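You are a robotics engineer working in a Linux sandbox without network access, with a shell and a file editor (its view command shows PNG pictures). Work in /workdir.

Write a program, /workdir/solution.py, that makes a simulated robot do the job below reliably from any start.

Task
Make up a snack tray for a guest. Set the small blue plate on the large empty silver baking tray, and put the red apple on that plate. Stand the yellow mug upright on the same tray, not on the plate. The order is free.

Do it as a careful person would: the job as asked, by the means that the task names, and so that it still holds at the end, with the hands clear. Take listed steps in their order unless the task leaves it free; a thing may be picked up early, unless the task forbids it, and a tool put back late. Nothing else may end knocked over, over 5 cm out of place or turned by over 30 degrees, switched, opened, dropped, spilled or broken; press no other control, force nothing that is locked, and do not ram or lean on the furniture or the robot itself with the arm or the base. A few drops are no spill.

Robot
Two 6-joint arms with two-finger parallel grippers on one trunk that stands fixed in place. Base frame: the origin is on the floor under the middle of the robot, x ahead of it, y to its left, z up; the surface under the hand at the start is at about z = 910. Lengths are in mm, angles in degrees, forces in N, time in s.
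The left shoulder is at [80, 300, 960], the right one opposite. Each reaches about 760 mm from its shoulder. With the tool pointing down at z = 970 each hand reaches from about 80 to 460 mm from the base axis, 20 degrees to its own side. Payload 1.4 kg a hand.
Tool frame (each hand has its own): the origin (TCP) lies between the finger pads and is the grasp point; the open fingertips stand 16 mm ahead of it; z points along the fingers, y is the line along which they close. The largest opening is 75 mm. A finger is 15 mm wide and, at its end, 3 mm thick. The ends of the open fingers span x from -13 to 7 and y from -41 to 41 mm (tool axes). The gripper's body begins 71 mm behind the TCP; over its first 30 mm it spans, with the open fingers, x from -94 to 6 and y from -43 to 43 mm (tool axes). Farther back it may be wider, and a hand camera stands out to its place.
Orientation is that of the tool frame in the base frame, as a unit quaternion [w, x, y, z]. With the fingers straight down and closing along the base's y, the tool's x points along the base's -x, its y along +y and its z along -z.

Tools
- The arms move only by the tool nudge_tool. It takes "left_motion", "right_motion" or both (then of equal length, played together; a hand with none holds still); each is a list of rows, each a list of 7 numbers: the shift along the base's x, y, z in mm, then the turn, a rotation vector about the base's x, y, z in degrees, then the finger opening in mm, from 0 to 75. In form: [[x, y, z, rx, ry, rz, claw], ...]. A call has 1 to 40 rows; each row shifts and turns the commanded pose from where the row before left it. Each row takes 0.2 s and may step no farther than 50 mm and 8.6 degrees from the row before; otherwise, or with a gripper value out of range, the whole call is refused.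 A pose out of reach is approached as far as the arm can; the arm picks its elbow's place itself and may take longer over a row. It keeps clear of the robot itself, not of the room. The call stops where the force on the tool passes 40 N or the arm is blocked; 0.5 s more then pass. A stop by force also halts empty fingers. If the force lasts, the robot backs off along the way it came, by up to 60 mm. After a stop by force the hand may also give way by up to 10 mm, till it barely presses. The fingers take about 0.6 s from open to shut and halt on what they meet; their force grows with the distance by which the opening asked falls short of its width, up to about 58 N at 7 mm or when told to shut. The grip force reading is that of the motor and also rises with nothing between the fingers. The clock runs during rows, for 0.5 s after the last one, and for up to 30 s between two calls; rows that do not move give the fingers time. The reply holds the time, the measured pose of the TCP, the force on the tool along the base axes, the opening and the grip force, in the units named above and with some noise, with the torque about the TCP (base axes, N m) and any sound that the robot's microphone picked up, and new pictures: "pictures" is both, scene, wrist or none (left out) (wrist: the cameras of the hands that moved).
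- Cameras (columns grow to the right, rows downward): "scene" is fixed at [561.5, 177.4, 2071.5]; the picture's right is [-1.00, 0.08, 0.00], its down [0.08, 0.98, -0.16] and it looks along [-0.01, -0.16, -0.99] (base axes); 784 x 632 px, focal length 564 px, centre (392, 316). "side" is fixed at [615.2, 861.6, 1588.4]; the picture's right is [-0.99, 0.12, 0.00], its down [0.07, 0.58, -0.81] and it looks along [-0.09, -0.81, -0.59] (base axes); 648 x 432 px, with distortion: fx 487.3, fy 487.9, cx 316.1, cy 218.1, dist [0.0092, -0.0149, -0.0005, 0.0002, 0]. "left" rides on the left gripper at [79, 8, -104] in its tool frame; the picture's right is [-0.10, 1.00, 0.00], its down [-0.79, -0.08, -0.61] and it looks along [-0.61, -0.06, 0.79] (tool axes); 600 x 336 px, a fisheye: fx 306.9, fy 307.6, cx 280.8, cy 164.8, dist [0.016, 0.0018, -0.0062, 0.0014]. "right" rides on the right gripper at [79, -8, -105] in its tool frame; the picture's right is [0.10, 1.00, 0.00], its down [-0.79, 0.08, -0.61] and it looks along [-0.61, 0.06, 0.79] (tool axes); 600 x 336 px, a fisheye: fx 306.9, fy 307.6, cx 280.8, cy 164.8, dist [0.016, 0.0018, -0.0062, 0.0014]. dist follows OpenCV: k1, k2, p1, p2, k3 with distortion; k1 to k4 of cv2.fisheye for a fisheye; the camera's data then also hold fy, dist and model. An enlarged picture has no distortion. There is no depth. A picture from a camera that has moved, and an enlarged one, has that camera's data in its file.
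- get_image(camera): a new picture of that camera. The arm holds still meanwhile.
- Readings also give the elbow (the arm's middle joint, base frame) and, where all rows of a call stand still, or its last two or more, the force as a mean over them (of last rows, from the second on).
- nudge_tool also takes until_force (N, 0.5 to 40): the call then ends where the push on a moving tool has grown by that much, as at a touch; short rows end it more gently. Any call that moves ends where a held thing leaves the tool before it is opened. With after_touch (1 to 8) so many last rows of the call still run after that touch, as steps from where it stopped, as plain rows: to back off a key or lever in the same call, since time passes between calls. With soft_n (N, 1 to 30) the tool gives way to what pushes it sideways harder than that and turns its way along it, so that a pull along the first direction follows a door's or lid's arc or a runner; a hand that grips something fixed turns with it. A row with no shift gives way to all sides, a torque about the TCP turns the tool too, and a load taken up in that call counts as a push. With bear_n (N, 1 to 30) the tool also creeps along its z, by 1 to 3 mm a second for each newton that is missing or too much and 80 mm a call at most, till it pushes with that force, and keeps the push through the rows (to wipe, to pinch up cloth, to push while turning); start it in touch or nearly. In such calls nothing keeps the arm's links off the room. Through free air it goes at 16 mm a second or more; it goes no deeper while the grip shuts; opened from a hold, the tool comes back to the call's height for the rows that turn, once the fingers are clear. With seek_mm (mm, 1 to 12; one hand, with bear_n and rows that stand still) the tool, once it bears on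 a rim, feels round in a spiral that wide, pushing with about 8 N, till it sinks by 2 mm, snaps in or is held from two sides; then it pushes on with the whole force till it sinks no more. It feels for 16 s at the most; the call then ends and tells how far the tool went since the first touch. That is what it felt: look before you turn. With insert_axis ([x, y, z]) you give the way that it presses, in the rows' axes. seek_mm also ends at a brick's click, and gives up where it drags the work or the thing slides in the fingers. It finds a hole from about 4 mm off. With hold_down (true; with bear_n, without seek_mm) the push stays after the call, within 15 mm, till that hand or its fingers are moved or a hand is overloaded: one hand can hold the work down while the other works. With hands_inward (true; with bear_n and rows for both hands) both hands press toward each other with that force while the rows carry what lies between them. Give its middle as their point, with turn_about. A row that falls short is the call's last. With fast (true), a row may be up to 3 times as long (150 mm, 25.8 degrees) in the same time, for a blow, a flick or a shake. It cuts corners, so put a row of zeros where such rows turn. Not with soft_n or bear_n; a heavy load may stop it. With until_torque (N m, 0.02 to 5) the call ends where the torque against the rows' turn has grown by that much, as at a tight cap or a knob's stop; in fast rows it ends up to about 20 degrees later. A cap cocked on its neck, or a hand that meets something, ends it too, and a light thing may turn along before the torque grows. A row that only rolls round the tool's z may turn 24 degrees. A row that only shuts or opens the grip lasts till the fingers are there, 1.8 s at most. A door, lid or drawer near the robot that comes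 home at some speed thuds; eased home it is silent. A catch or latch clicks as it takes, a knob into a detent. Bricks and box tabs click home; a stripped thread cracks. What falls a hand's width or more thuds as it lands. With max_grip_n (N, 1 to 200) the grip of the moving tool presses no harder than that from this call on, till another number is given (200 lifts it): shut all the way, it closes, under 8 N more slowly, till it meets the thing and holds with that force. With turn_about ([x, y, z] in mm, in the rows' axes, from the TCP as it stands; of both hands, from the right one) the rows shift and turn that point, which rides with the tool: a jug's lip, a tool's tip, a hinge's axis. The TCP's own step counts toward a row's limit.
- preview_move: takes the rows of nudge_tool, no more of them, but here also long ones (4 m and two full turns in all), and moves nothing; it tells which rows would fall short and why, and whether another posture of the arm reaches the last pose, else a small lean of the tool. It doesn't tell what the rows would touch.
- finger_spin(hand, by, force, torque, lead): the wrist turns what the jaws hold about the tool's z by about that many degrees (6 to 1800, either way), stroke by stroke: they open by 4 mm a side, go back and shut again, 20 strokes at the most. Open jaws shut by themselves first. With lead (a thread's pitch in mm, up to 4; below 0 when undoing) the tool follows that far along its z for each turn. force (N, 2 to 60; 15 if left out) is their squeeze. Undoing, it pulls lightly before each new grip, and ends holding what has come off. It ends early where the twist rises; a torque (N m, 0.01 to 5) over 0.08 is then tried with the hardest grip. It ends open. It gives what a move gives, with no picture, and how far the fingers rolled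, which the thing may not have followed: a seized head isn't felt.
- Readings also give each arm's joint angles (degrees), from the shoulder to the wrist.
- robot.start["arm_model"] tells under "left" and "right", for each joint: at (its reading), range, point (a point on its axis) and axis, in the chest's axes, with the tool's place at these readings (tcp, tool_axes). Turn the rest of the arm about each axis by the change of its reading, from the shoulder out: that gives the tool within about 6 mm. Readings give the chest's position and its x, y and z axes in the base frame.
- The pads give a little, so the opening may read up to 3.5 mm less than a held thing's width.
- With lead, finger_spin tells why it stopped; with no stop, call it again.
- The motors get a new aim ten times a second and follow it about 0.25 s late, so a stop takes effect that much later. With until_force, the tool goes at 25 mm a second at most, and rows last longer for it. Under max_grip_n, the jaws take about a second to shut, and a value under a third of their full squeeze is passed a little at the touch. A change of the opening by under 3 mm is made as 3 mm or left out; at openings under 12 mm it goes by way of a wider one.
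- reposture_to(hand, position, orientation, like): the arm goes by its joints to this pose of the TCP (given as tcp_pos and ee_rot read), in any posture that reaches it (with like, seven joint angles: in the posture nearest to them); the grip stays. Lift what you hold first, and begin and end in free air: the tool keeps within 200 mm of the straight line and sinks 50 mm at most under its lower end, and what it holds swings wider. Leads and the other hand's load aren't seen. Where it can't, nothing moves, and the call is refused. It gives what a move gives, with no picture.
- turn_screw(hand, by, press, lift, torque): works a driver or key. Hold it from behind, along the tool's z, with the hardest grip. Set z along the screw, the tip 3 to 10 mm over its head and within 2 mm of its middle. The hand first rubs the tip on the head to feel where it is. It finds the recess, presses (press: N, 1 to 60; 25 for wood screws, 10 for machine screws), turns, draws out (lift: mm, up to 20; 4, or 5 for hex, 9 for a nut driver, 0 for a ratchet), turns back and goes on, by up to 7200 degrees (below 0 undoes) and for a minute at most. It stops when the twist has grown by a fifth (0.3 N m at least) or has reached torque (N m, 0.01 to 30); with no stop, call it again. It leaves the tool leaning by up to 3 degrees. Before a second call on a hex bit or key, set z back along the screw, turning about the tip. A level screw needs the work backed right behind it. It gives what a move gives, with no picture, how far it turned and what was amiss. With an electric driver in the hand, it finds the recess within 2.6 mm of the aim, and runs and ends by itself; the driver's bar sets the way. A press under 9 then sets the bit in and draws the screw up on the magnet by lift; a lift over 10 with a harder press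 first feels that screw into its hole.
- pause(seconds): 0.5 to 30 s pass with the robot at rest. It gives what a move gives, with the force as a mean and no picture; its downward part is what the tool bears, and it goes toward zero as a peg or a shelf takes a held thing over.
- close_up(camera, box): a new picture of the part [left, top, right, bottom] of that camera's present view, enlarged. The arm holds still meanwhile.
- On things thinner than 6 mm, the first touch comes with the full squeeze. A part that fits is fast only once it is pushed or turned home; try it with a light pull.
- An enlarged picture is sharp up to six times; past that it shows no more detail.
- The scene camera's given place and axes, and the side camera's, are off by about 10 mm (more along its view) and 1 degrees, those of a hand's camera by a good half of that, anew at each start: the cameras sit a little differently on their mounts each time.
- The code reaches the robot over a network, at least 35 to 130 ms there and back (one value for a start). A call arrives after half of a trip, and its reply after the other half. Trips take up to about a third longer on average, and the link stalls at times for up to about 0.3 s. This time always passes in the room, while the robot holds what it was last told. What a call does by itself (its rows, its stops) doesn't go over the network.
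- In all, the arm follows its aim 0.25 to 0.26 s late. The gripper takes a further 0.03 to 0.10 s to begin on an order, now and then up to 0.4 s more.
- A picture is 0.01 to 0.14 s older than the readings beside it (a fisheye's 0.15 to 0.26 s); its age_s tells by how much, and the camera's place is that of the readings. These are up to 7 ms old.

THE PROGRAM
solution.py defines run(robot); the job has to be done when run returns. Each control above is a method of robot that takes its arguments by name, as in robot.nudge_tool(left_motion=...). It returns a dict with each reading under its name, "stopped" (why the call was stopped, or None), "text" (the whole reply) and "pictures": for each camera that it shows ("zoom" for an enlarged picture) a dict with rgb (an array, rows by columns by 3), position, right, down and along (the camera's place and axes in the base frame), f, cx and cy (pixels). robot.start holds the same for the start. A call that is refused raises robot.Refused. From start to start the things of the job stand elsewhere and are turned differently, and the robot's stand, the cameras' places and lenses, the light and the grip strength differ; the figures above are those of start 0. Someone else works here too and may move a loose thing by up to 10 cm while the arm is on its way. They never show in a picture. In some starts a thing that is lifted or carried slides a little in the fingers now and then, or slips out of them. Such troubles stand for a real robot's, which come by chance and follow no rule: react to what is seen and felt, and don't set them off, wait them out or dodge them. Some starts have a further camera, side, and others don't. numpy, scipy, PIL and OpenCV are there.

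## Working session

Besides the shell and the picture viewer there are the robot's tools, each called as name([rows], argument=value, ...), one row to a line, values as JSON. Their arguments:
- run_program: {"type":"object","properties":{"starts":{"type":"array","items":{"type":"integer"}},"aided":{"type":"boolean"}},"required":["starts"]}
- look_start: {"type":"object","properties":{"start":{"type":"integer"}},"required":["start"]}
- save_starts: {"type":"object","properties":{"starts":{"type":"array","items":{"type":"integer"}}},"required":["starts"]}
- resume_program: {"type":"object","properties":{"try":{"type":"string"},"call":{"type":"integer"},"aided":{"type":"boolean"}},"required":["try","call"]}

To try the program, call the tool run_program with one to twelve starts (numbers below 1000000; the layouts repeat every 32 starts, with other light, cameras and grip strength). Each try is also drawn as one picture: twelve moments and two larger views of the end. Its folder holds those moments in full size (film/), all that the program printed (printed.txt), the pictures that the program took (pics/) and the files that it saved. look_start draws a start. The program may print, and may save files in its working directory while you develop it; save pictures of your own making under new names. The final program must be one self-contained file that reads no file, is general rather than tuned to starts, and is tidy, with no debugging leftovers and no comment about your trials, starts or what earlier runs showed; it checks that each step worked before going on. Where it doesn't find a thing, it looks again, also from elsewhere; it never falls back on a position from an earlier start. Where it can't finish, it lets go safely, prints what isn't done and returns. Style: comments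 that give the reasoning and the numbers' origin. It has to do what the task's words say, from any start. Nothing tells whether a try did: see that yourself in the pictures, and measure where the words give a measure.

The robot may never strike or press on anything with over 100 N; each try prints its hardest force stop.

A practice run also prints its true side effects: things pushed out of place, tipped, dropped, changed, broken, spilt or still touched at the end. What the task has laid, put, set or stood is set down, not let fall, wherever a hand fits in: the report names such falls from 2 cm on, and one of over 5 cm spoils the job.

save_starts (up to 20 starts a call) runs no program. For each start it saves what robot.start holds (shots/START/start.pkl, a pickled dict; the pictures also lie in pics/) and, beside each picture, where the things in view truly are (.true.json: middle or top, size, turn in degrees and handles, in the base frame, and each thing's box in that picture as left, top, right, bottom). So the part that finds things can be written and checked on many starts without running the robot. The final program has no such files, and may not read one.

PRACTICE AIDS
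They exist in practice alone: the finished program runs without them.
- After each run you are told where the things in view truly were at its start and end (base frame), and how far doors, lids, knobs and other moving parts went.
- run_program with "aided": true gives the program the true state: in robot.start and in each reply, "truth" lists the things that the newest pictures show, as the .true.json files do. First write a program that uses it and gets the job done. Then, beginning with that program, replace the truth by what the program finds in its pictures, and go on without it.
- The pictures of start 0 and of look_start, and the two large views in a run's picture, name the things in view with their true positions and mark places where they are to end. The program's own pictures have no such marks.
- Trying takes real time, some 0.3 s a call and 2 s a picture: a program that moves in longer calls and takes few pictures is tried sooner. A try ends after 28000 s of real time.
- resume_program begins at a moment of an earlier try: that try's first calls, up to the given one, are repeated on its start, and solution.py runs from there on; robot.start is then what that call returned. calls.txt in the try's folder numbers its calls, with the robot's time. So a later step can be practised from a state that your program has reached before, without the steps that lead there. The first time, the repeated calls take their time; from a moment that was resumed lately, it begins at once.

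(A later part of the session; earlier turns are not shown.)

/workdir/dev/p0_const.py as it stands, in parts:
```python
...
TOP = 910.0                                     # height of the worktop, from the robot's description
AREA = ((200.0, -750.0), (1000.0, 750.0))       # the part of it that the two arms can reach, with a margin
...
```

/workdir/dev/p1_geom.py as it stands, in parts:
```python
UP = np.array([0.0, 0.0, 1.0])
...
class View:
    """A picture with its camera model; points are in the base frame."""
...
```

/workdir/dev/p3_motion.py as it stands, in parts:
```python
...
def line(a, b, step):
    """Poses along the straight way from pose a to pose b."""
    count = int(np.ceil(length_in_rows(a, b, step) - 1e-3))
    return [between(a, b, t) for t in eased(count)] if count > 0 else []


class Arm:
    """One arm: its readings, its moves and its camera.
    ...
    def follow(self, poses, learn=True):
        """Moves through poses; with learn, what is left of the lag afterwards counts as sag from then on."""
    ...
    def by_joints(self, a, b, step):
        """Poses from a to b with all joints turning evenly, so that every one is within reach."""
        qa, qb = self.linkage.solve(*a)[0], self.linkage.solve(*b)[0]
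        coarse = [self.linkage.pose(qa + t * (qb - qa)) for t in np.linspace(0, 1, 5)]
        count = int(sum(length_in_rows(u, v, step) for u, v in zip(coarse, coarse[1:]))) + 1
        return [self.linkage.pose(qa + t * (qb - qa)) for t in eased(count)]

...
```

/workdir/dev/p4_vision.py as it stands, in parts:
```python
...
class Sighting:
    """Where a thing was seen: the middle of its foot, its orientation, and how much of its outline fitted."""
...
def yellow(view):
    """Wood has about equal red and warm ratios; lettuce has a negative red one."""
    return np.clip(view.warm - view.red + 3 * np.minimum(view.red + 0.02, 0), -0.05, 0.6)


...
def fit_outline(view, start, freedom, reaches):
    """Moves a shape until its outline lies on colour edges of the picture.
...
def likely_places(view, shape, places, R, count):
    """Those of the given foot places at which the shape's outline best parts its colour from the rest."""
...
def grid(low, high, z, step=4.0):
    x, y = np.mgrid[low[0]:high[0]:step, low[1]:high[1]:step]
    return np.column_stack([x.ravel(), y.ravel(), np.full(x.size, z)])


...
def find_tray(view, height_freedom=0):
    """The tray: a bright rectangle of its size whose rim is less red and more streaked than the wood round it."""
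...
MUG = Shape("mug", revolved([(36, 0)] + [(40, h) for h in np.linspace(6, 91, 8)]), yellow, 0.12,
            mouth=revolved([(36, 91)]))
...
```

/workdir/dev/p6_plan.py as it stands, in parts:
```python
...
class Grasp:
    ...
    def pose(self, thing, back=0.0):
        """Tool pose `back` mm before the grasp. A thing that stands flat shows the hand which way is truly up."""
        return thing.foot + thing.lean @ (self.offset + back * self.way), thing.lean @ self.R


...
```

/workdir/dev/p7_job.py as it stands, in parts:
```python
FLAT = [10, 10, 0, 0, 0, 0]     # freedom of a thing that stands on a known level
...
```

```bash
cd /workdir; cat dev/x_dev.py dev/lib.py dev/build.sh dev/t_plan.py dev/mont.py
```

```text
# ---- development hooks ----
import pickle, time as _time
np.set_printoptions(precision=1, suppress=True, linewidth=170)
LF=open('log.txt','w'); LOG=[]; NV=[0]; TRUTH={}; NOW=[0]
def log(*a): print(f'{NOW[0]:.0f}',*a,file=LF,flush=True)
NAMES={'plate':'small plate','mug':'mug','apple':'eating apple','tray':'baking tray'}
def tr(shape):
    t=TRUTH.get(NAMES[shape.name])
    return '' if not t else f"T{np.array(t['centre'])-(18*heading(t['yaw']) if shape is MUG else 0)} tilt{t['tilt']} yaw{t['yaw']:.0f}"
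def snap(view,tag,*fits):
    im=view.rgb[...,::-1].copy()
    for fit in fits:
        if fit is None: continue
        pts,_=fit.shape.edges(view,fit.foot,fit.R,50)
        if fit.shape is MUG: pts=np.concatenate([pts,[(r,0,h) for r,h in HANDLE]])
        for u in view.project(fit.foot+pts@fit.R.T):
            if np.all(np.abs(u)<5000): cv2.circle(im,tuple(u.round().astype(int).tolist()),1,(0,255,0),-1)
    cv2.imwrite(f'v{NV[0]:02d}_{tag}.jpg',im); NV[0]+=1
def wrapm(cls,name,after=None,before=None):
    old=getattr(cls,name)
    def new(*a,**k):
        if before: before(*a,**k)
        r=old(*a,**k)
        if after: after(r,*a,**k)
        return r
    setattr(cls,name,new)
def _rd(r,arm,reply):
    NOW[0]=reply['time_s']
    for t in reply.get('truth',[]): TRUTH[t['name']]=t
    extra=[l for l in reply['text'].split('\n') if any(w in l for w in ('sound','stopped','reach','heard'))and not l.startswith('truth')]
    if extra: log('   TEXT',extra)
wrapm(Arm,'_read',_rd)
wrapm(Arm,'calibrate',lambda r,a,v: log('cal',a.side,round(r,2),a.mount[0]))
LAST={}
def _look(v,a): LAST['arm']=a
wrapm(Arm,'look',_look)
def _scene(v,job,camera='scene'):
    LAST['scene']=v
    if camera!='scene': log('SIDE VIEW')
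wrapm(Job,'overview',_scene)
_locate=locate
def locate(v,exp,*a):
    r=_locate(v,exp,*a); arm=LAST['arm']; snap(v,exp.shape.name,r)
    LOG.append(dict(n=NV[0]-1,shape=exp.shape.name,pic=arm.reply['pictures'][arm.side],position=v.position,axes=v.axes,hidden=v.hidden.copy(),p=arm.p,R=arm.R,width=arm.width,opening=arm.opening,foot=exp.foot,footR=exp.R,args=a,truth=dict(TRUTH),res=None if r is None else (r.foot,r.R,r.matched,r.visible)))
    if r is None: log(f' v{NV[0]-1} locate',exp.shape.name,'NONE',tr(exp.shape))
    else: log(f' v{NV[0]-1} locate',exp.shape.name,r.foot,'d',r.foot-exp.foot,'up',r.R[:2,2]*57.3,f'm{r.matched:.2f} v{r.visible:.2f}','tool',arm.R.T@(r.foot+r.R@r.shape.middle-arm.p),f'w{arm.width}',tr(exp.shape))
    return r
def desc(t): return ' '.join([f'tray {t.tray.foot} {bearing(t.tray.R[:,0]):.0f} m{t.tray.matched:.2f}',*[f'| {s.name} {x.foot} m{x.matched:.2f}'+(f' h{bearing(x.R[:,0]):.0f}' if s is MUG else '') for s,x in t.things.items()]])
def _sv(r,job,*a,**k):
    t=job.table; snap(LAST['scene'],'scene',t.tray,*t.things.values())
    log(f'v{NV[0]-1} SURVEY',desc(t),'clutter',len(t.clutter))
wrapm(Job,'survey',_sv)
def _rf(r,job,*a):
    if desc(job.table)!=LAST['desc']:
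        snap(r,'refresh',job.table.tray,*job.table.things.values()); log(f'v{NV[0]-1} CHANGED',desc(job.table))
wrapm(Job,'refresh',_rf,lambda job,*a: LAST.update(desc=desc(job.table)))
wrapm(Job,'agrees',lambda r,job,arm,seen: log('   offset',arm.offset,'' if r else 'DISAGREES'))
wrapm(Job,'take_bearings',lambda r,job,arm,*a: log('   bearings',arm.offset))
def tiltof(R): return np.degrees(np.arccos(-R[2,2])).round()
wrapm(Job,'plan',lambda g,job,arm,th,*a: log('PLAN',arm.side,th.shape.name,'mug_first',job.mug_first,'cost',round(g[0].cost,2),round(g[1],2),'tilt',tiltof(g[0].R),'yaw',round(bearing(g[0].R[:,2])),'y',g[0].R[:,1]))
wrapm(Arm,'settle',lambda r,a,p,R,**k: np.linalg.norm(a.p-p)>3.5 and log('   settle',p,'err',a.p-p,turn_between(R,a.R),'sag',a.sag))
wrapm(Arm,'grip',lambda r,a,o,**k: log('   grip',o,a.width,a.reply[a.side+'_finger_force'],a.p))
DOWN=[]
def _fol(r,a,poses,learn=True):
    if not learn: DOWN.append(round(float(a.p[2]),1))
    elif len(poses)>6: log('   move',len(poses),'to',poses[-1][0],'tilt',tiltof(a.R),'err',a.p-poses[-1][0],'zmax',max(x[0][2] for x in poses).round())
wrapm(Arm,'follow',_fol)
wrapm(Job,'lower',lambda r,*a: (log('     down',DOWN),DOWN.clear()),lambda job,arm,p,R: log('  LOWER to',p,'tilt',tiltof(R),'yaw',round(bearing(R[:,2]))))
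_init=Trouble.__init__
def _ti(self,*a): _init(self,*a); log('TROUBLE',*a)
Trouble.__init__=_ti
_run=run
def run(robot):
    try: _run(robot)
    finally: pickle.dump(LOG,open('log.pkl','wb'))
import os,pickle,sys,json,time
exec(''.join(open('/workdir/dev/'+f).read() for f in sorted(os.listdir('/workdir/dev')) if f.startswith('p') and f[1].isdigit() and f.endswith('.py')))
sys.path.insert(0,'/workdir/dev')
from mont import mont
np.set_printoptions(precision=1, suppress=True, linewidth=170)
def draw(im,view,shape,fit,col=(0,255,0),k=1):
    if fit is None: return
    pts,_=shape.edges(view,fit.foot,fit.R,60)
    for u in view.project(fit.foot+pts@fit.R.T):
        if np.all(np.abs(u)<5000): cv2.circle(im,tuple(((u+.5)*k-.5).round().astype(int).tolist()),1,col,-1)
#!/bin/bash
# build.sh [final]: concatenates the modules; without "final" the dev hooks are appended
cd /workdir
if [ "$1" = final ]; then cat dev/p[0-9]_*.py > solution.py; else cat dev/p[0-9]_*.py dev/x_dev.py > solution.py; fi
python3 -m py_compile solution.py
exec(open('dev/lib.py').read())
class Rb: pass
def table_of(s):
    th={t['name']:t for t in json.load(open(f'shots/{s}/pics/000_scene.true.json'))['things']}
    def S(shape,n,z):
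        t=th[n]; c=np.array([*t['centre'][:2],z])
        if shape is MUG: c=c-18*heading(t['yaw'])
        return Sighting(shape,c,turn([0,0,t['yaw']]))
    g=th['granite worktop saver']['centre']; lx,ly=g[0]+198,g[1]+770
    cl=[(lx+d,ly,22,956) for d in (-30,-10,10,30)]+[(g[0]+85,g[1]+135,33,942)]
    return Table(S(TRAY,'baking tray',910),{PLATE:S(PLATE,'small plate',924),MUG:S(MUG,'mug',910),APPLE:S(APPLE,'eating apple',910)},cl)
tl=lambda R: np.degrees(np.arccos(-R[2,2])).round()
def one(s):
    rb=Rb(); rb.start=pickle.load(open(f'shots/{s}/start.pkl','rb')); job=Job(rb); job.table=table=table_of(s); t0=time.time()
    todo=[PLATE,APPLE,MUG]; o=f'{s}'
    while todo:
        shape=job.next_thing(todo); todo.remove(shape); arm,g=job.choose_arm(shape); th=table.things[shape]; others=table.without(shape)
        p,R=g.pose(th); load=Load(th,p,R); sl=12*(shape is PLATE)
        gap=clearance(arm,p[None],R[None],OPENINGS[shape],others,sl)[0]; room=arm.linkage.solve(p,R)[1]
        goal,c=placing(arm,load,*job.spots(arm,shape,others),others); p2,R2=goal
        gap2=clearance(arm,p2[None],R2[None],OPENINGS[shape],others,sl)[0]; room2=arm.linkage.solve(p2,R2)[1]
        arm.p,arm.R=p+25*UP,R; arm.width={PLATE:4,MUG:6,APPLE:64}[shape]; hs=[]
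        for k in range(10):
            path,last=stretch(arm,load,goal,others); arm.p,arm.R=path[-1]; hs.append(int(load.at(*arm.pose).foot[2]-910))
            if last: break
        new=load.at(p2,R2); table.things[shape]=Sighting(shape,new.foot,turn([0,0,bearing(new.R[:,0])]))
        o+=f' | {arm.side[0]}{shape.name[0].upper()} c{g.cost:.1f} t{tl(R):.0f} g{gap:.0f} r{room:.0f} h{max(hs)}/{len(hs)} c{c:.1f} t{tl(R2):.0f} g{gap2:.0f} r{room2:.0f} d{table.depth(new.foot)-shape.radius:.0f}'
    return o+f" sep{apart(table.things[MUG].foot,table.things[PLATE].foot)-115:.0f} {time.time()-t0:.0f}s"
if __name__=='__main__':
    import multiprocessing as mp
    with mp.Pool(4) as P:
        for o in P.imap(one,list(map(int,sys.argv[1:]))): print(o,flush=True)
import sys, cv2, numpy as np
def mont(files, cols, scale, out, labels=None):
    ims=[]
    for i,f in enumerate(files):
        im=cv2.imread(f) if isinstance(f,str) else f
        im=cv2.resize(im,None,fx=scale,fy=scale,interpolation=cv2.INTER_AREA if scale<1 else cv2.INTER_CUBIC)
        if labels: cv2.putText(im,str(labels[i]),(5,20),0,0.7,(0,255,255),2)
        ims.append(im)
    h=max(i.shape[0] for i in ims); w=max(i.shape[1] for i in ims)
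    rows=(len(ims)+cols-1)//cols
    M=np.zeros((rows*h,cols*w,3),np.uint8)
    for k,im in enumerate(ims):
        M[k//cols*h:k//cols*h+im.shape[0],k%cols*w:k%cols*w+im.shape[1]]=im
    cv2.imwrite(out,M)
if __name__=='__main__':
    mont(sys.argv[4:],int(sys.argv[2]),float(sys.argv[3]),sys.argv[1],[f.split('/')[-1][:-4] for f in sys.argv[4:]])
```

```bash
cd /workdir; cat > dev/t_pic.py <<'E'
exec(open('/workdir/dev/lib.py').read())
def loadpic(path):
    j=json.load(open(path+'.json')); j=dict(j); j['rgb']=cv2.imread(path+'.png')[...,::-1].copy(); return j
E
ls runs/009_start14/pics | tail -30; cat runs/009_start14/pics/179_scene.json; tail -12 runs/009_start14/log.txt
python3 - <<'E'
import cv2,numpy as np
ims=[]
for n in ['179_scene','180_side']:
    im=cv2.imread(f'/workdir/runs/009_start14/pics/{n}.png'); ims.append(im)
cv2.imwrite('/workdir/view/a.png',np.vstack([cv2.resize(ims[0][200:420,200:560],None,fx=3,fy=3,interpolation=cv2.INTER_CUBIC),cv2.resize(ims[1][100:320,140:500],None,fx=3,fy=3,interpolation=cv2.INTER_CUBIC)]))
E
```

```text
163_scene.json
163_scene.png
179_scene.json
179_scene.png
180_side.json
180_side.png
182_scene.json
182_scene.png
183_left.json
183_left.png
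185_scene.json
185_scene.png
186_left.json
186_left.png
188_scene.json
188_scene.png
189_left.json
189_left.png
192_scene.json
192_scene.png
193_right.json
193_right.png
195_scene.json
195_scene.png
196_right.json
196_right.png
198_scene.json
198_scene.png
199_right.json
199_right.png
{"position": [428.4, -22.2, 2067.2], "right": [0.0164, -0.9999, 0.0], "down": [-0.994, -0.0163, -0.1086], "along": [0.1085, 0.0018, -0.9941], "f": 644.7, "cx": 392.0, "cy": 316.0, "age_s": 0.024}214 v44 CHANGED tray [676.3   4.1 910. ] 10 m0.99 | plate [698.   30.5 914. ] m0.98 | mug [554.5 281.2 910. ] m0.94 h-170 | apple [690.5  40.  919. ] m1.00
214  v45 locate plate [716.   23.7 897.8] d [  9.6  -2.3 -11.5] up [-1.   1.8] m0.74 v0.48 tool [-19.3 145.5 160.8] w8.7 T[704.  28. 924.] tilt0 yaw6
214    offset [ 18.   -6.8 -16.2] 
214    bearings [ 18.   -6.8 -16.2]
220   LOWER to [534.   12.5 974.1] tilt 37.0 yaw -42
226      down [992.1, 991.4, 990.4, 990.6, 990.3]
228    grip 40.0 39.9 0.0 [537.1   9.6 990.6]
234    move 17 to [ 222.6  393.9 1064.5] tilt 34.0 err [-0.9  0.2  5.4] zmax 1105.0
234 SIDE VIEW
249    move 16 to [ 153.8  462.7 1064.5] tilt 32.0 err [-0.6  3.3 -1.3] zmax 1066.0
265    move 16 to [ 153.8 -462.6 1064.4] tilt 32.0 err [ 1.9 -1.4 -1.4] zmax 1067.0
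268 v46 SURVEY tray [676.3   4.1 910. ] 10 m0.99 | plate [698.3  30.5 914. ] m1.00 | apple [690.5  40.  919. ] m1.00 clutter 146
```

View /workdir/view/a.png

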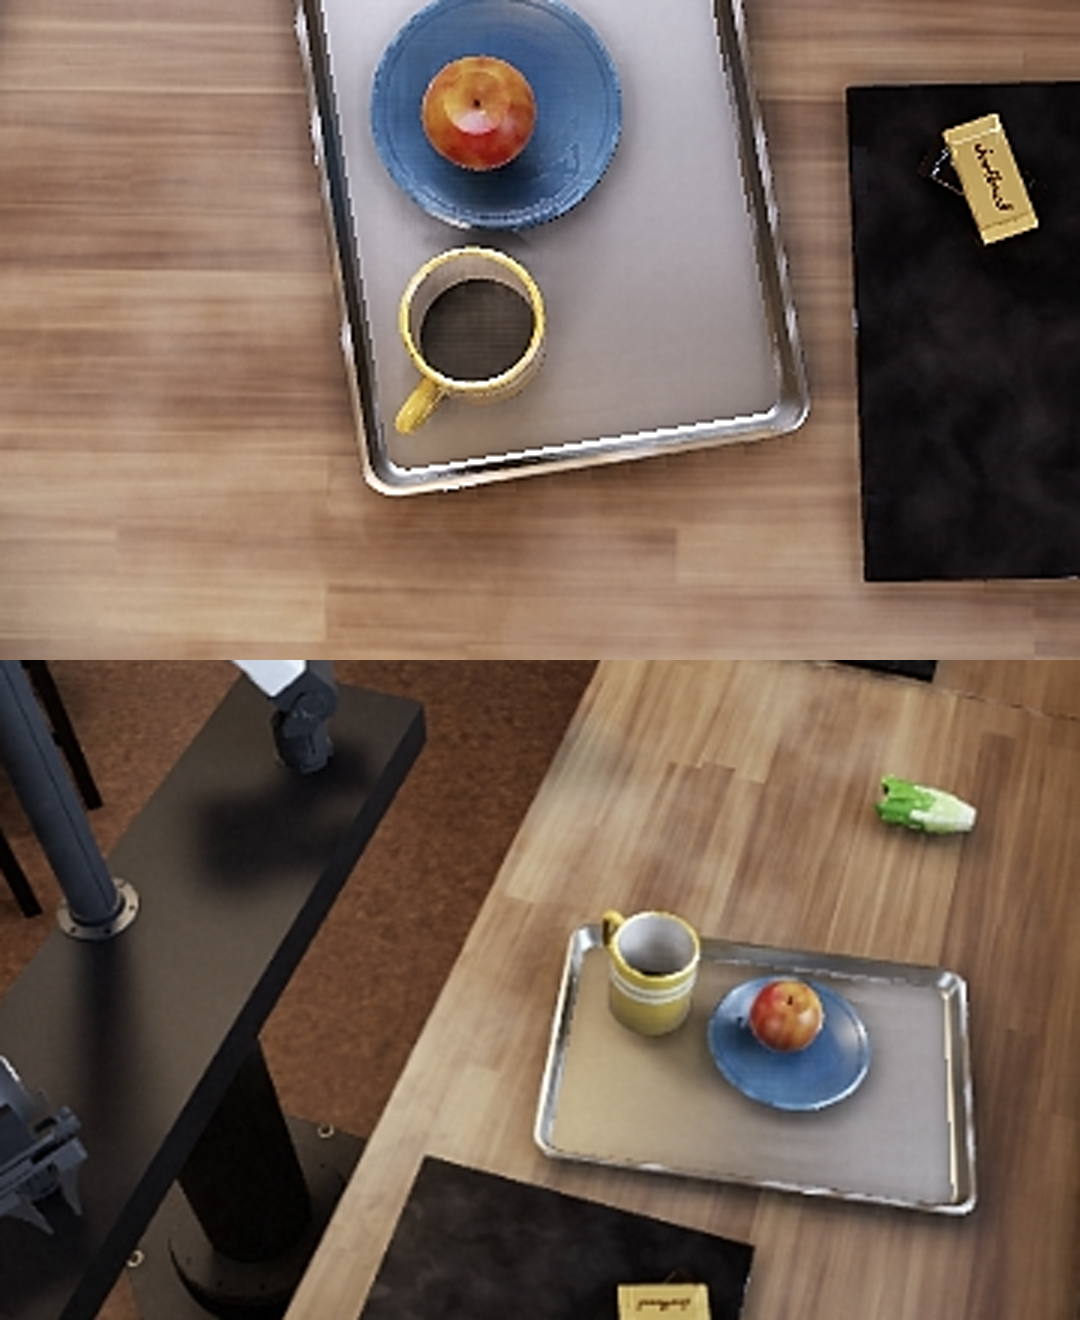

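```bash
cd /workdir; cat > /tmp/t1.py <<'E'
exec(open('/workdir/dev/t_pic.py').read())
for n in ['179_scene','180_side']:
    v=View(loadpic('/workdir/runs/009_start14/pics/'+n))
    tray=find_tray(v,6); print(n,tray.foot); v.position[2]+=TOP-tray.foot[2]
    t0=time.time()
    pl=likely_places(v,MUG,grid(*AREA,TOP),np.eye(3),6); print(time.time()-t0,pl)
    for p in pl:
        f=fit_outline(v,Sighting(MUG,p,np.eye(3)),FLAT,(9,6,4,3,3)); print(p,f.foot,f.matched,f.visible)
    for x in (540,550,560,570):
        f=fit_outline(v,Sighting(MUG,np.array([x,40.,914]),np.eye(3)),FLAT,(9,6,4,3,3)); print(x,f.foot,f.matched,f.visible)
    y=yellow(v)
    cv2.imwrite(f'/workdir/view/{n}.png',cv2.resize(((y+.05)/.65*255).astype(np.uint8)[100:420,140:560],None,fx=2,fy=2,interpolation=cv2.INTER_NEAREST))
E
python3 /tmp/t1.py; python3 dev/mont.py view/a.png 2 1 view/179_scene.png view/180_side.png; grep -h "mug" runs/009_start14/log.txt | tail -8
```

```text
179_scene [676.3   4.1 904.8]
0.09628129005432129 [array([748., 334., 910.]), array([492.,  38., 910.]), array([ 636., -230.,  910.]), array([768., 334., 910.]), array([512.,  30., 910.]), array([548.,  34., 910.])]
[748. 334. 910.] [748.4 334.5 910. ] 0.3076923076923077 1.0
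[492.  38. 910.] [485.5  37.2 910. ] 0.2080536912751678 1.0
[ 636. -230.  910.] [ 638.5 -231.8  910. ] 0.2074074074074074 1.0
[768. 334. 910.] [763.9 332.9 910. ] 0.26153846153846155 1.0
[512.  30. 910.] [511.6  28.8 910. ] 0.10273972602739725 1.0
[548.  34. 910.] [560.6  39.5 910. ] 0.85 1.0
540 [559.8  39.1 914. ] 0.8071428571428572 1.0
550 [560.2  39.4 914. ] 0.85 1.0
560 [560.2  39.3 914. ] 0.85 1.0
570 [560.3  39.2 914. ] 0.85 1.0
180_side [680.    5.  908.3]
0.08269977569580078 [array([560.,  46., 910.]), array([764., 302., 910.]), array([764., 370., 910.]), array([760., 234., 910.]), array([764., 390., 910.]), array([488.,  22., 910.])]
[560.  46. 910.] [559.6  46.7 910. ] 0.68 1.0
[764. 302. 910.] [763.1 306.8 910. ] 0.4111111111111111 1.0
[764. 370. 910.] [764.1 373.3 910. ] 0.2611111111111111 1.0
[760. 234. 910.] [760.8 234.7 910. ] 0.16111111111111112 1.0
[764. 390. 910.] [764.3 374.6 910. ] 0.2388888888888889 1.0
[488.  22. 910.] [481.7  28.1 910. ] 0.15447154471544716 1.0
540 [559.4  43.9 914. ] 0.664 1.0
550 [560.  44. 914.] 0.6693548387096774 1.0
560 [560.1  43.7 914. ] 0.672 1.0
570 [560.3  43.6 914. ] 0.688 1.0
188  v37 locate mug [558. 275. 906.] d [-8.6 -4.7  0.5] up [0.5 0.8] m1.00 v0.56 tool [ 59.8  31.1 112.7] w41.4 T[559.9 276.2 956. ] tilt0 yaw-173
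188 PLAN left mug mug_first False cost 0.36 1.09 tilt 38.0 yaw -3 y [0.1 1.  0. ]
191  v38 locate mug [560.4 274.2 905.6] d [ 2.4 -0.8 -0.4] up [0.7 0.9] m0.88 v0.79 tool [ 38.7  37.6 104.4] w41.4 T[559.9 276.2 956. ] tilt0 yaw-173
194  v39 locate mug [562.9 276.7 905.4] d [ 2.4  2.6 -0.2] up [0.4 0.5] m0.86 v0.76 tool [30.2 40.6 70. ] w41.4 T[559.9 276.2 956. ] tilt0 yaw-173
204  v40 locate mug [565.4 277.3 934.3] d [0.9 0.3 2.4] up [ 1.  -0.6] m0.82 v0.62 tool [15.5 37.4 27.4] w8.7 T[560.8 273.5 983. ] tilt2 yaw-172
208  v41 locate mug [564.2 158.9 952. ] d [ 3.4 -0.9 -0.4] up [-0.3  0.5] m0.84 v0.62 tool [13.3 38.4 29.6] w8.7 T[ 556.5  159.6 1001. ] tilt2 yaw166
214  v43 locate mug [565.1  29.1 954.1] d [-0.3 -2.7  0.4] up [0.2 2. ] m0.85 v0.63 tool [12.7 37.9 29.7] w8.7 T[ 559.4   34.2 1002. ] tilt3 yaw143
214 v44 CHANGED tray [676.3   4.1 910. ] 10 m0.99 | plate [698.   30.5 914. ] m0.98 | mug [554.5 281.2 910. ] m0.94 h-170 | apple [690.5  40.  919. ] m1.00
```

View /workdir/view/a.png

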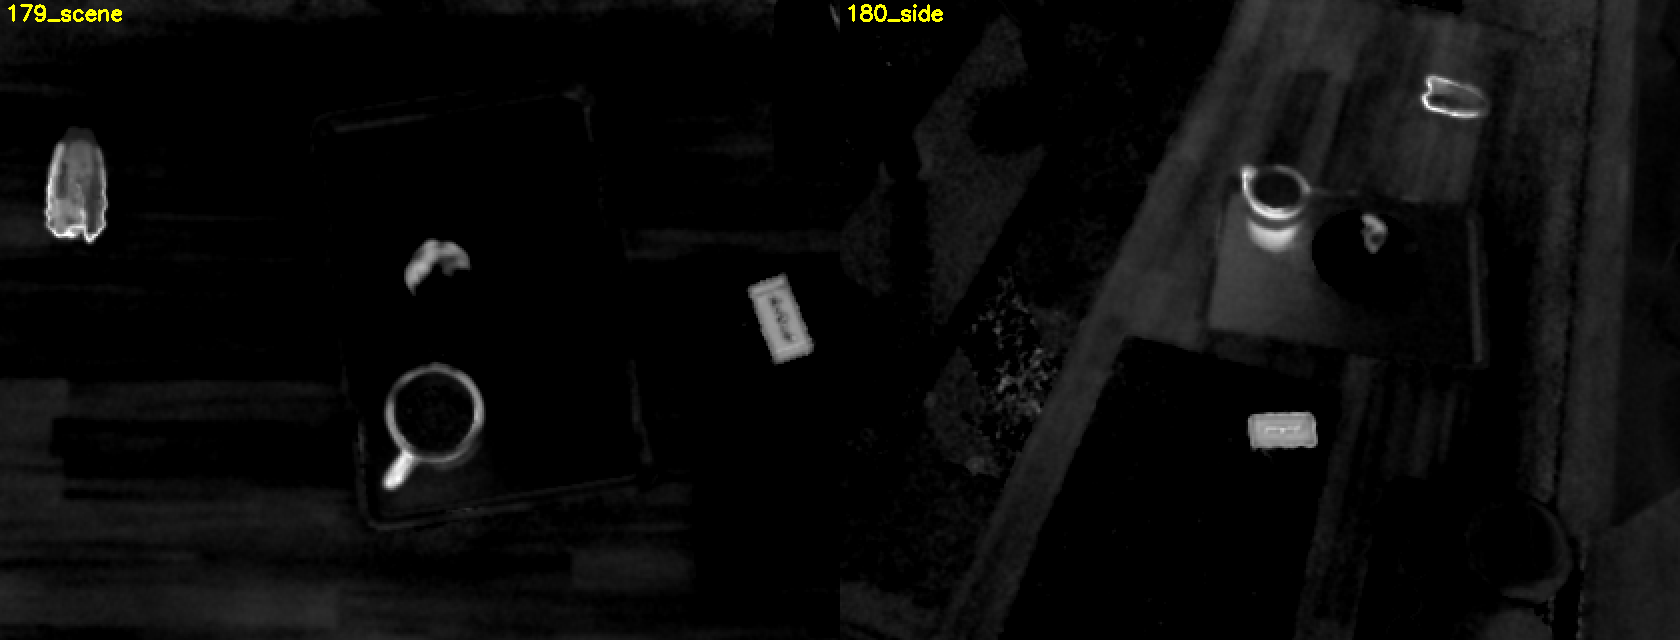

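```bash
cd /workdir; ls runs/009_start14 runs/009_start14/pics | head -120 | tr '\n' ' '; echo; ls runs/*/pics/*true* 2>/dev/null | wc -l; cat runs/009_start14/calls.txt | head -20; python3 -c "
import json;print(json.dumps(json.load(open('shots/3/pics/000_scene.true.json')))[:2500])"
```

```text
runs/009_start14: calls.txt film film.png log.pkl log.txt pics printed.txt solution.py v00_scene.jpg v01_plate.jpg v02_plate.jpg v03_plate.jpg v04_plate.jpg v05_plate.jpg v06_plate.jpg v07_plate.jpg v08_plate.jpg v09_plate.jpg v10_scene.jpg v11_refresh.jpg v12_apple.jpg v13_scene.jpg v14_apple.jpg v15_apple.jpg v16_apple.jpg v17_apple.jpg v18_apple.jpg v19_apple.jpg v20_apple.jpg v21_apple.jpg v22_plate.jpg v23_apple.jpg v24_refresh.jpg v25_plate.jpg v26_apple.jpg v27_plate.jpg v28_apple.jpg v29_plate.jpg v30_apple.jpg v31_plate.jpg v32_apple.jpg v33_plate.jpg v34_apple.jpg v35_plate.jpg v36_scene.jpg v37_mug.jpg v38_mug.jpg v39_mug.jpg v40_mug.jpg v41_mug.jpg v42_plate.jpg v43_mug.jpg v44_refresh.jpg v45_plate.jpg v46_scene.jpg  runs/009_start14/pics: 000_left.json 000_left.png 000_right.json 000_right.png 000_scene.json 000_scene.png 000_side.json 000_side.png 002_left.json 002_left.png 004_left.json 004_left.png 007_right.json 007_right.png 009_right.json 009_right.png 011_scene.json 011_scene.png 014_scene.json 014_scene.png 015_right.json 015_right.png 017_right.json 017_right.png 021_right.json 021_right.png 023_right.json 023_right.png 031_right.json 031_right.png 034_right.json 034_right.png 037_right.json 037_right.png 039_right.json 039_right.png 040_scene.json 040_scene.png 042_right.json 042_right.png 043_scene.json 043_scene.png 059_scene.json 059_scene.png 062_scene.json 062_scene.png 063_left.json 063_left.png 068_scene.json 068_scene.png 071_scene.json 071_scene.png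 072_left.json 072_left.png 075_left.json 075_left.png 077_left.json 077_left.png 081_left.json 081_left.png 093_left.json 093_left.png 
0
1 1.8 s nudge_tool
2 2.6 s nudge_tool
3 4.8 s nudge_tool
4 5.7 s nudge_tool
5 7.6 s nudge_tool
6 8.4 s nudge_tool
7 10.7 s nudge_tool
8 11.5 s nudge_tool
9 11.7 s get_image
10 20.9 s nudge_tool
11 21.0 s get_image
12 22.9 s nudge_tool
13 24.2 s nudge_tool
14 25.0 s nudge_tool
15 26.2 s nudge_tool
16 27.1 s nudge_tool
17 27.9 s nudge_tool
18 28.9 s nudge_tool
19 29.7 s nudge_tool
20 31.0 s nudge_tool
{"time_s": 0.0, "things": [{"name": "small plate", "centre": [511.0, -333.0, 934.0], "size": [150.0, 150.0, 19.0], "yaw": 89.0, "tilt": 0, "foot_top_z": [924.0, 943.0], "box": [481, 408, 551, 480]}, {"name": "baking tray", "centre": [544.0, 107.0, 919.0], "size": [390.0, 270.0, 18.0], "yaw": -167.0, "tilt": 0, "foot_top_z": [910.0, 928.0], "box": [302, 197, 485, 385]}, {"name": "eating apple", "centre": [642.0, 465.0, 940.0], "size": [67.0, 64.0, 60.0], "yaw": -62.0, "tilt": 0, "foot_top_z": [910.0, 970.0], "box": [316, 139, 343, 168]}, {"name": "mug", "centre": [433.0, 380.0, 956.0], "size": [116.0, 80.0, 92.0], "yaw": -133.0, "tilt": 0, "foot_top_z": [910.0, 1002.0], "handles": [[398.0, 342.0, 962.0]], "box": [264, 197, 304, 253]}, {"name": "granite worktop saver", "centre": [580.0, -300.0, 917.0], "size": [300.0, 420.0, 14.0], "yaw": -178.0, "tilt": 0, "foot_top_z": [910.0, 924.0], "box": [413, 300, 641, 533]}, {"name": "crockery cupboard left door", "centre": [394.0, 362.0, 498.0], "handles": [[359.0, 174.0, 789.0]], "moves": "turns", "axis": [0.0, 0.0, -1.0], "pivot": [385.0, 619.0, 139.0], "now": 0.0, "shut_open": [0.0, 100.0]}, {"name": "teapot lid", "centre": [628.0, -695.0, 1037.0], "size": [92.0, 92.0, 41.0], "yaw": -180.0, "tilt":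 0, "foot_top_z": [1017.0, 1058.0], "box": [678, 527, 727, 579]}, {"name": "teapot", "centre": [622.0, -698.0, 969.0], "size": [207.0, 122.0, 118.0], "yaw": -152.0, "tilt": 0, "foot_top_z": [910.0, 1028.0], "handles": [[537.0, -743.0, 990.0]], "box": [641, 503, 721, 607]}]}
```

```bash
cd /workdir; cat runs/009_start2/log.txt | cut -c1-230
```

```text
5    move 8 to [ 222.6  393.9 1064.3] tilt 34.0 err [-0.8 -1.   3. ] zmax 1064.0
6 cal left 0.85 [  77.5    8.4 -110.7]
11    move 8 to [ 222.6 -393.9 1064.4] tilt 33.0 err [-1.1 -0.2  3.6] zmax 1064.0
12 cal right 0.71 [  80.4  -10.5 -104.4]
12 v0 SURVEY tray [571.5  11.1 910. ] -1 m0.88 | plate [ 556.8 -431.2  924. ] m0.90 | mug [454.2 332.5 910. ] m0.72 h-90 | apple [706.6 275.6 910. ] m0.92 clutter 152
12 PLAN right plate mug_first False cost 0.0 0.31 tilt 60.0 yaw -15 y [ 0.5 -0.1  0.9]
22    move 15 to [ 419.3 -389.7 1006.3] tilt 59.0 err [ 0.5  1.  -2.9] zmax 1065.0
24  v1 locate plate [ 572.3 -418.9  916.4] d [15.6 12.3 -7.6] up [0.6 1. ] m1.00 v0.70 tool [ 10.8  19.6 169. ] w19.9 T[ 571. -424.  934.] tilt0 yaw-117
24    offset [15.6 12.3 -7.6] 
24 PLAN right plate mug_first False cost 0.0 0.42 tilt 60.0 yaw -13 y [ 0.5 -0.1  0.9]
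26  v2 locate plate [ 569.6 -416.7  918.1] d [-2.7  2.2  1.7] up [0.9 1.3] m1.00 v0.77 tool [ -3.8  32.5 143.2] w19.9 T[ 571. -424.  934.] tilt0 yaw-117
30  v3 locate plate [ 570.4 -417.6  918.8] d [ 0.8 -0.9  0.7] up [1.  1.2] m1.00 v0.79 tool [ -7.7  32.5 102.5] w19.9 T[ 571. -424.  934.] tilt0 yaw-117
33  v4 locate plate [ 571.1 -417.8  919.1] d [ 0.6 -0.2  0.3] up [0.9 1.4] m1.00 v0.80 tool [-6.6 33.9 84.6] w19.9 T[ 571. -424.  934.] tilt0 yaw-117
33    offset [14.3 13.4 -4.9] 
39    grip 0.0 3.6 57.8 [ 505.3 -396.3  942.2]
42    settle [ 505.3 -396.9  967.7] err [-1.5 -0.8 -3.3] [-0.1  0.5 -0.5] sag [ 0.1 -0.8 -1.2 -2.1  0.4  0.3]
43  v5 locate plate [ 572.3 -421.9  944.2] d [ 1.3 -2.3  0.1] up [-0.1 -1. ] m1.00 v0.63 tool [-8.2 31.6 64.1] w3.6 T[ 570. -427.  958.] tilt2 yaw-119
46    move 10 to [ 470.1 -301.1  950.9] tilt 60.0 err [1.7 0.6 4.1] zmax 959.0
47  v6 locate plate [ 543.5 -313.8  933.1] d [ 0.6 -3.5 -0.5] up [-1.1 -1. ] m0.88 v0.66 tool [-11.8  31.2  64.9] w3.6 T[ 542. -316.  948.] tilt2 yaw-107
50    move 10 to [ 494.5 -195.7  968.1] tilt 60.0 err [-1.8  0.3 -2.7] zmax 968.0
50  v7 locate plate [ 566.2 -193.8  942.7] d [ 0.6 -0.3 -0.2] up [-0.3 -1.2] m0.93 v0.67 tool [-12.3  31.2  65.4] w3.6 T[ 564. -195.  958.] tilt2 yaw-95
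53    move 9 to [516.1 -90.8 972.3] tilt 60.0 err [ 0.1 -0.4  1. ] zmax 972.0
54  v8 locate plate [589.8 -71.8 950.6] d [ 2.   2.8 -0.2] up [-0.4  0.1] m0.93 v0.67 tool [-10.3  32.6  68.1] w3.6 T[586. -75. 965.] tilt1 yaw-83
54    bearings [13.2 11.1 -4.9]
58    move 9 to [536.8   8.6 968.5] tilt 59.0 err [ 0.  -1.1  0.2] zmax 968.0
59  v9 locate plate [603.7  42.6 946.1] d [-0.8  1.   0.3] up [ 0. -0.] m0.95 v0.66 tool [-9.  32.9 67.8] w3.6 T[602.  38. 959.] tilt1 yaw-72
59    bearings [10.9 12.5 -4.9]
61   LOWER to [535.3   8.9 932.2] tilt 60.0 yaw 32
67      down [949.2, 943.2, 937.3, 934.2, 933.0, 932.2]
68    grip 20.0 19.4 0.2 [540.8  10.7 933.1]
75    move 16 to [ 222.6 -393.9 1064.4] tilt 33.0 err [-2.2  0.6 -0.1] zmax 1064.0
75 v10 SURVEY tray [571.7  10.7 910. ] -1 m0.82 | plate [507.7   0.5 914. ] m0.94 | mug [454.3 333.9 910. ] m0.83 h-90 | apple [706.6 275.4 910. ] m0.90 clutter 154
75 PLAN left apple mug_first False cost 0.74 0.78 tilt 52.0 yaw 18 y [-0.4  0.9 -0.1]
87    move 15 to [ 638.4  253.3 1015.5] tilt 51.0 err [ 0.1  4.3 -4. ] zmax 1093.0
89  v11 locate apple [740.3 292.6 910.8] d [33.7 17.2  0.8] up [ 0. -0.] m0.76 v1.00 tool [-12.2   0.4 128.2] w74.9 T[713. 282. 940.] tilt0 yaw2
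89    offset [33.7 17.2  0.8] 
89 PLAN left apple mug_first False cost 1.56 1.67 tilt 58.0 yaw 9 y [-0.3  0.9 -0.3]
93    settle [660.5 280.4 995.6] err [-0.5  0.5 -3.8] [-0.1  0.5  0.1] sag [-0.1 -0.6 -0.2 -0.1  0.1 -0.1]
94  v12 locate apple [722.4 285.3 915.9] d [-17.9  -7.3   5.1] up [ 0. -0.] m0.81 v1.00 tool [ 6.7 -3.8 77.1] w74.9 T[713. 282. 940.] tilt0 yaw2
94 TROUBLE the apple has moved
95    grip 75.0 74.9 0.0 [660.1 280.8 991.8]
100    move 13 to [ 222.6  393.9 1064.3] tilt 33.0 err [-0.8 -0.9  1.8] zmax 1077.0
100 v13 SURVEY tray [571.7  10.4 910. ] -1 m0.83 | plate [507.7   0.5 914. ] m0.96 | mug [454.3 332.7 910. ] m0.77 h-90 | apple [706.7 275.2 910. ] m0.94 clutter 149
100 PLAN left apple mug_first False cost 1.56 1.68 tilt 58.0 yaw 9 y [-0.3  0.9 -0.3]
110    move 16 to [ 660.5  280.3 1015.6] tilt 58.0 err [-0.7  2.   1.8] zmax 1095.0
112  v14 locate apple [717.6 280.7 921.3] d [-22.8 -11.7  10.5] up [0. 0.] m0.64 v0.78 tool [27.5 -1.4 83.2] w74.9 T[713. 282. 940.] tilt0 yaw2
112    offset [10.9  5.4 11.3] 
112 PLAN left apple mug_first False cost 0.7 0.72 tilt 55.0 yaw 8 y [-0.   1.   0.1]
118  v15 locate apple [721.2 280.1 917. ] d [ 3.6 -0.6 -4.2] up [-0. -0.] m0.76 v1.00 tool [-1.9 -1.1 94.3] w74.9 T[713. 282. 940.] tilt0 yaw2
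121  v16 locate apple [721.  280.5 915.5] d [-0.2  0.4 -1.5] up [-0. -0.] m0.97 v1.00 tool [ 1.6 -0.2 54.3] w74.9 T[713. 282. 940.] tilt0 yaw2
123  v17 locate apple [718.8 282.5 915.2] d [-2.2  2.  -0.3] up [-0. -0.] m0.89 v1.00 tool [ 2.   2.  26.9] w74.9 T[714. 281. 940.] tilt0 yaw-1
123    offset [12.2  7.3  5.2] 
128    grip 0.0 63.6 27.5 [714.9 282.4 948.2]
133  v18 locate apple [717.6 281.1 942.1] d [ 0.8 -1.  -0.2] up [0.8 0.2] m0.92 v0.69 tool [-0.1 -1.4  6.4] w62.9 T[711. 281. 966.] tilt2 yaw0
136    move 9 to [647.5 192.  974. ] tilt 54.0 err [ 0.1  2.7 -5.6] zmax 974.0
136  v19 locate apple [649.7 192.9 935.5] d [-2.3  0.2  0.7] up [ 0.9 -0.1] m0.89 v0.69 tool [ 0.6 -1.6  4.1] w62.9 T[646. 198. 958.] tilt2 yaw-15
139    move 10 to [583.1 102.7 985.3] tilt 55.0 err [-0.3 -1.2  1.7] zmax 985.0
140  v20 locate apple [584.3  97.2 952.6] d [-0.1 -1.4 -0.8] up [ 0.2 -0.1] m0.77 v0.69 tool [ 0.8 -3.   4.9] w62.4 T[582. 105. 975.] tilt6 yaw-30
140  v21 locate plate [522.2  -0.6 917.8] d [ 2.3 -8.4 -1.3] up [-1.4  1. ] m0.97 v0.68 tool [  28.8 -124.3   17.2] w62.4 T[515.   8. 924.] tilt0 yaw-72
140    offset [14.5 -1.1  3.8] 
140    bearings [14.5 -1.1  3.8]
144    move 10 to [521.5   3.7 988.8] tilt 55.0 err [-0.5  1.6 -2.2] zmax 989.0
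145  v22 locate apple [527.8  -4.  955.3] d [ 6.1 -5.1  2.4] up [-0.1 -0.3] m0.87 v0.68 tool [-5.5 -1.8 10. ] w62.4 T[522.  11. 974.] tilt6 yaw-46
145  v23 locate plate [516.5   0.1 920.9] d [-5.7  0.6  3. ] up [-2.8  1.5] m1.00 v0.43 tool [ 38.4 -14.3  27. ] w62.4 T[515.   8. 924.] tilt0 yaw-72
145    bearings [14.5 -1.1  3.8]
150   LOWER to [518.    6.5 956.7] tilt 49.0 yaw -40
155      down [970.9, 966.2, 960.4, 960.7, 960.2]
156    grip 75.0 74.9 0.1 [523.5   2.6 961.1]
162    move 16 to [ 222.6  393.9 1064.3] tilt 33.0 err [-1.2 -1.3  1.3] zmax 1067.0
162 v24 SURVEY tray [571.5  10.8 910. ] -1 m0.82 | plate [507.4   0.8 914. ] m0.89 | mug [453.2 336.2 910. ] m0.81 h-90 | apple [516.8   7.6 919. ] m1.00 clutter 156
162 PLAN left mug mug_first False cost 1.28 2.9 tilt 54.0 yaw 5 y [-0.1  1.   0. ]
169    move 7 to [ 429.   369.9 1081.9] tilt 53.0 err [-1.7  0.8 -4.2] zmax 1082.0
171  v25 locate mug [465.  342.9 917.1] d [-2.6  7.8  3.3] up [-1.7 -1.7] m0.89 v0.72 tool [ 72.5 -31.9  95.9] w40.1 T[458. 339. 956.] tilt0 yaw-90
171    offset [11.8  6.7  7.1] 
171 PLAN left mug mug_first False cost 1.28 2.76 tilt 54.0 yaw 6 y [-0.1  1.   0. ]
177  v26 locate mug [468.3 342.9 917. ] d [ 3.3 -0.  -0.1] up [-2.1 -1.3] m0.80 v0.75 tool [ 59.3 -36.3  91.4] w40.1 T[458. 339. 956.] tilt0 yaw-90
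179  v27 locate mug [466.9 340.4 916.3] d [-1.4 -2.5 -0.7] up [-1.6 -1.2] m0.70 v0.81 tool [ 46.  -40.4  54. ] w40.1 T[458. 339. 956.] tilt0 yaw-90
179    offset [13.7  4.2  6.3] 
184    grip 0.0 12.0 57.8 [461.7 376.  993. ]
188  v28 locate mug [467.7 343.7 945.3] d [2.7 3.1 4. ] up [-6.8  1.9] m0.60 v0.53 tool [ 22.8 -32.5  14.3] w12.0 T[457.4 343.  981. ] tilt1 yaw-88
191    move 10 to [ 527.8  282.7 1022.6] tilt 55.0 err [0.1 0.5 0.7] zmax 1023.0
192  v29 locate mug [530.7 250.2 950.5] d [-0.3 -0.4  0.5] up [-7.4  2.3] m0.68 v0.52 tool [ 22.8 -32.5  13.5] w11.8 T[520.9 253.9 985. ] tilt1 yaw-96
195    move 11 to [ 595.4  188.4 1042.4] tilt 55.0 err [ 0.2 -0.4 -1. ] zmax 1042.0
196  v30 locate mug [592.3 156.8 968.4] d [-0.4  0.7 -0.1] up [-6.2  1.9] m0.64 v0.52 tool [ 23.1 -32.2  13.3] w11.8 T[ 583.4  162.5 1002. ] tilt2 yaw-104
196  v31 locate plate NONE T[515.   7. 924.] tilt0 yaw-72
196    bearings [13.7  4.2  6.3]
199    move 9 to [ 657.2   95.3 1042.3] tilt 54.0 err [-0.8  0.2 -3. ] zmax 1042.0
200  v32 locate mug [649.2  66.2 966.7] d [ 0.  -0.5  0.2] up [-5.7  1.4] m0.66 v0.53 tool [ 22.9 -32.5  13.2] w11.8 T[640.7  73.7 998. ] tilt4 yaw-112
200  v33 locate plate NONE T[515.   7. 924.] tilt0 yaw-72
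200    bearings [13.7  4.2  6.3]
204   LOWER to [663.1  93.6 998.1] tilt 54.0 yaw -15
210      down [1014.6, 1008.8, 1004.8, 1004.5, 1003.7]
211    grip 40.0 39.8 0.2 [ 663.    93.2 1002.1]
217    move 18 to [ 222.6  393.9 1064.3] tilt 34.0 err [-1.1 -0.3  6.6] zmax 1111.0
217 v34 SURVEY tray [571.6  11.6 910. ] -1 m0.86 | plate [507.5   0.6 914. ] m0.89 | mug [641.2  68.8 914. ] m0.85 h-110 | apple [516.9   7.6 919. ] m1.00 clutter 154
```

```bash
cd /workdir; sed -n 40,58p runs/009_start2/calls.txt; cat > solution.py <<'E'
def run(robot):
    for k in range(2):
        r = robot.get_image(camera="scene")
        print(r["time_s"], r["right_tcp_pos"], [(t["centre"], t["yaw"], t["tilt"]) for t in r["truth"] if t["name"] == "small plate"])
        robot.pause(seconds=2)
E
python3 dev/mont.py view/a.png 4 0.5 $(ls runs/009_start2/film/*.png | head -8); ls runs/009_start2/film
```

```text
40 58.7 s nudge_tool
41 58.8 s get_image
42 61.2 s nudge_tool
43 62.0 s nudge_tool
44 62.9 s nudge_tool
45 63.7 s nudge_tool
46 64.5 s nudge_tool
47 65.4 s nudge_tool
48 66.2 s nudge_tool
49 67.0 s nudge_tool
50 68.3 s nudge_tool
51 69.7 s nudge_tool
52 71.5 s nudge_tool
53 75.4 s nudge_tool
54 75.5 s get_image
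55 86.8 s nudge_tool
56 86.9 s get_image
57 89.0 s nudge_tool
58 92.2 s nudge_tool
00_0s.png
01_22s.png
02_33s.png
03_54s.png
04_75s.png
05_87s.png
06_110s.png
07_123s.png
08_145s.png
09_169s.png
10_196s.png
11_217s.png
```

resume_program(try="009_start2", call=52, aided=true)

```text
start 2: the program crashed; ended at 72 s after 1 calls; force stops 0; side effects: none; picture: runs/010_start2/film.png
truly, at the start (base frame, mm): small plate middle [571.0, -424.0, 934.0], turned -117.0 degrees; baking tray middle [580.0, 20.0, 919.0], turned -180.0 degrees; eating apple middle [713.0, 282.0, 940.0], turned 2.0 degrees; mug middle [458.0, 321.0, 956.0], turned -90.0 degrees; granite worktop saver middle [580.0, -400.0, 917.0], turned -178.0 degrees; crockery cupboard left door middle [394.0, 262.0, 498.0], turned to 0.0 degrees (shut 0.0, open 100.0); sink cupboard left door middle [132.0, -612.0, 498.0], turned to 0.0 degrees (shut 0.0, open 84.0)
truly, at the end (base frame, mm): small plate middle [606.0, 42.0, 924.0], turned -72.0 degrees; baking tray middle [580.0, 20.0, 919.0], turned -180.0 degrees; eating apple middle [713.0, 282.0, 940.0], turned 2.0 degrees; mug middle [458.0, 321.0, 956.0], turned -90.0 degrees; wrapped biscuit middle [665.0, -265.0, 928.0], turned -120.0 degrees; wrapped biscuit middle [663.0, -268.0, 937.0], turned -160.0 degrees; granite worktop saver middle [580.0, -400.0, 917.0], turned -178.0 degrees
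truly, parts that move: crockery cupboard left door turns from 0 (shut) to 100 (open) degrees: 0 at the start, 0 to 0 on the way, 0 at the end; sink cupboard left door turns from 0 (shut) to 84 (open) degrees: 0 at the start, 0 to 0 on the way, 0 at the end
Traceback (most recent call last):
  File "solution.py", line 4, in run
    print(r["time_s"], r["right_tcp_pos"], [(t["centre"], t["yaw"], t["tilt"]) for t in r["truth"] if t["name"] == "small plate"])
          ~^^^^^^^^^^
KeyError: 'time_s'
```

```bash
cd /workdir; cat > solution.py <<'E'
def run(robot):
    r = robot.start
    print(r["right_tcp_pos"], [(t["centre"], t["yaw"], t["tilt"]) for t in r.get("truth", []) if t["name"] == "small plate"])
    for k in range(2):
        r = robot.nudge_tool(right_motion=[[0,0,0,0,0,0,20]], pictures="scene")
        print(r["time_s"], r["right_tcp_pos"], [(t["centre"], t["yaw"], t["tilt"]) for t in r["truth"] if t["name"] == "small plate"])
E
```

```text
(no output)
```

resume_program(try="009_start2", call=53, aided=true)

```text
start 2: the program ran to its end; ended at 77 s after 2 calls; force stops 0; side effects: none; picture: runs/011_start2/film.png
truly, at the start (base frame, mm): small plate middle [571.0, -424.0, 934.0], turned -117.0 degrees; baking tray middle [580.0, 20.0, 919.0], turned -180.0 degrees; eating apple middle [713.0, 282.0, 940.0], turned 2.0 degrees; mug middle [458.0, 321.0, 956.0], turned -90.0 degrees; granite worktop saver middle [580.0, -400.0, 917.0], turned -178.0 degrees; crockery cupboard left door middle [394.0, 262.0, 498.0], turned to 0.0 degrees (shut 0.0, open 100.0); sink cupboard left door middle [132.0, -612.0, 498.0], turned to 0.0 degrees (shut 0.0, open 84.0)
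truly, at the end (base frame, mm): small plate middle [515.0, 8.0, 924.0], turned -72.0 degrees; baking tray middle [580.0, 20.0, 919.0], turned -180.0 degrees; eating apple middle [713.0, 282.0, 940.0], turned 2.0 degrees; mug middle [458.0, 321.0, 956.0], turned -90.0 degrees; granite worktop saver middle [580.0, -400.0, 917.0], turned -178.0 degrees
truly, parts that move: crockery cupboard left door turns from 0 (shut) to 100 (open) degrees: 0 at the start, 0 to 0 on the way, 0 at the end; sink cupboard left door turns from 0 (shut) to 84 (open) degrees: 0 at the start, 0 to 0 on the way, 0 at the end
[220.5, -393.1, 1064.1] [([515.0, 8.0, 924.0], -72.0, 0)]
76.2 [220.5, -393.2, 1064.2] [([515.0, 8.0, 924.0], -72.0, 0)]
77.1 [220.5, -393.2, 1064.2] [([515.0, 8.0, 924.0], -72.0, 0)]
```

```bash
cd /workdir; cat dev/p[0-6]_*.py > solution.py; cat >> solution.py <<'E'
def run(robot):
    import pickle
    st = pickle.load(open('/workdir/shots/2/start.pkl','rb'))
    for k in ("arm_model","chest position"): robot.start.setdefault(k, st[k])
    arm = Arm(robot, "right"); arm.opening=20
    goal = arm.linkage.pose([-30, -35, 112, 70, 0, 0])
    path = line(arm.pose,(arm.p+40*UP,arm.R),35)
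    path += arm.by_joints(path[-1], goal, 45)
    for k in range(0,len(path),3):
        arm.follow(path[k:k+3])
        r = robot.get_image(camera="scene")
        print(arm.reply["time_s"], arm.p, [(t["centre"], t["yaw"], t["tilt"]) for t in r["truth"] if t["name"] == "small plate"])
E
```

```text
(no output)
```

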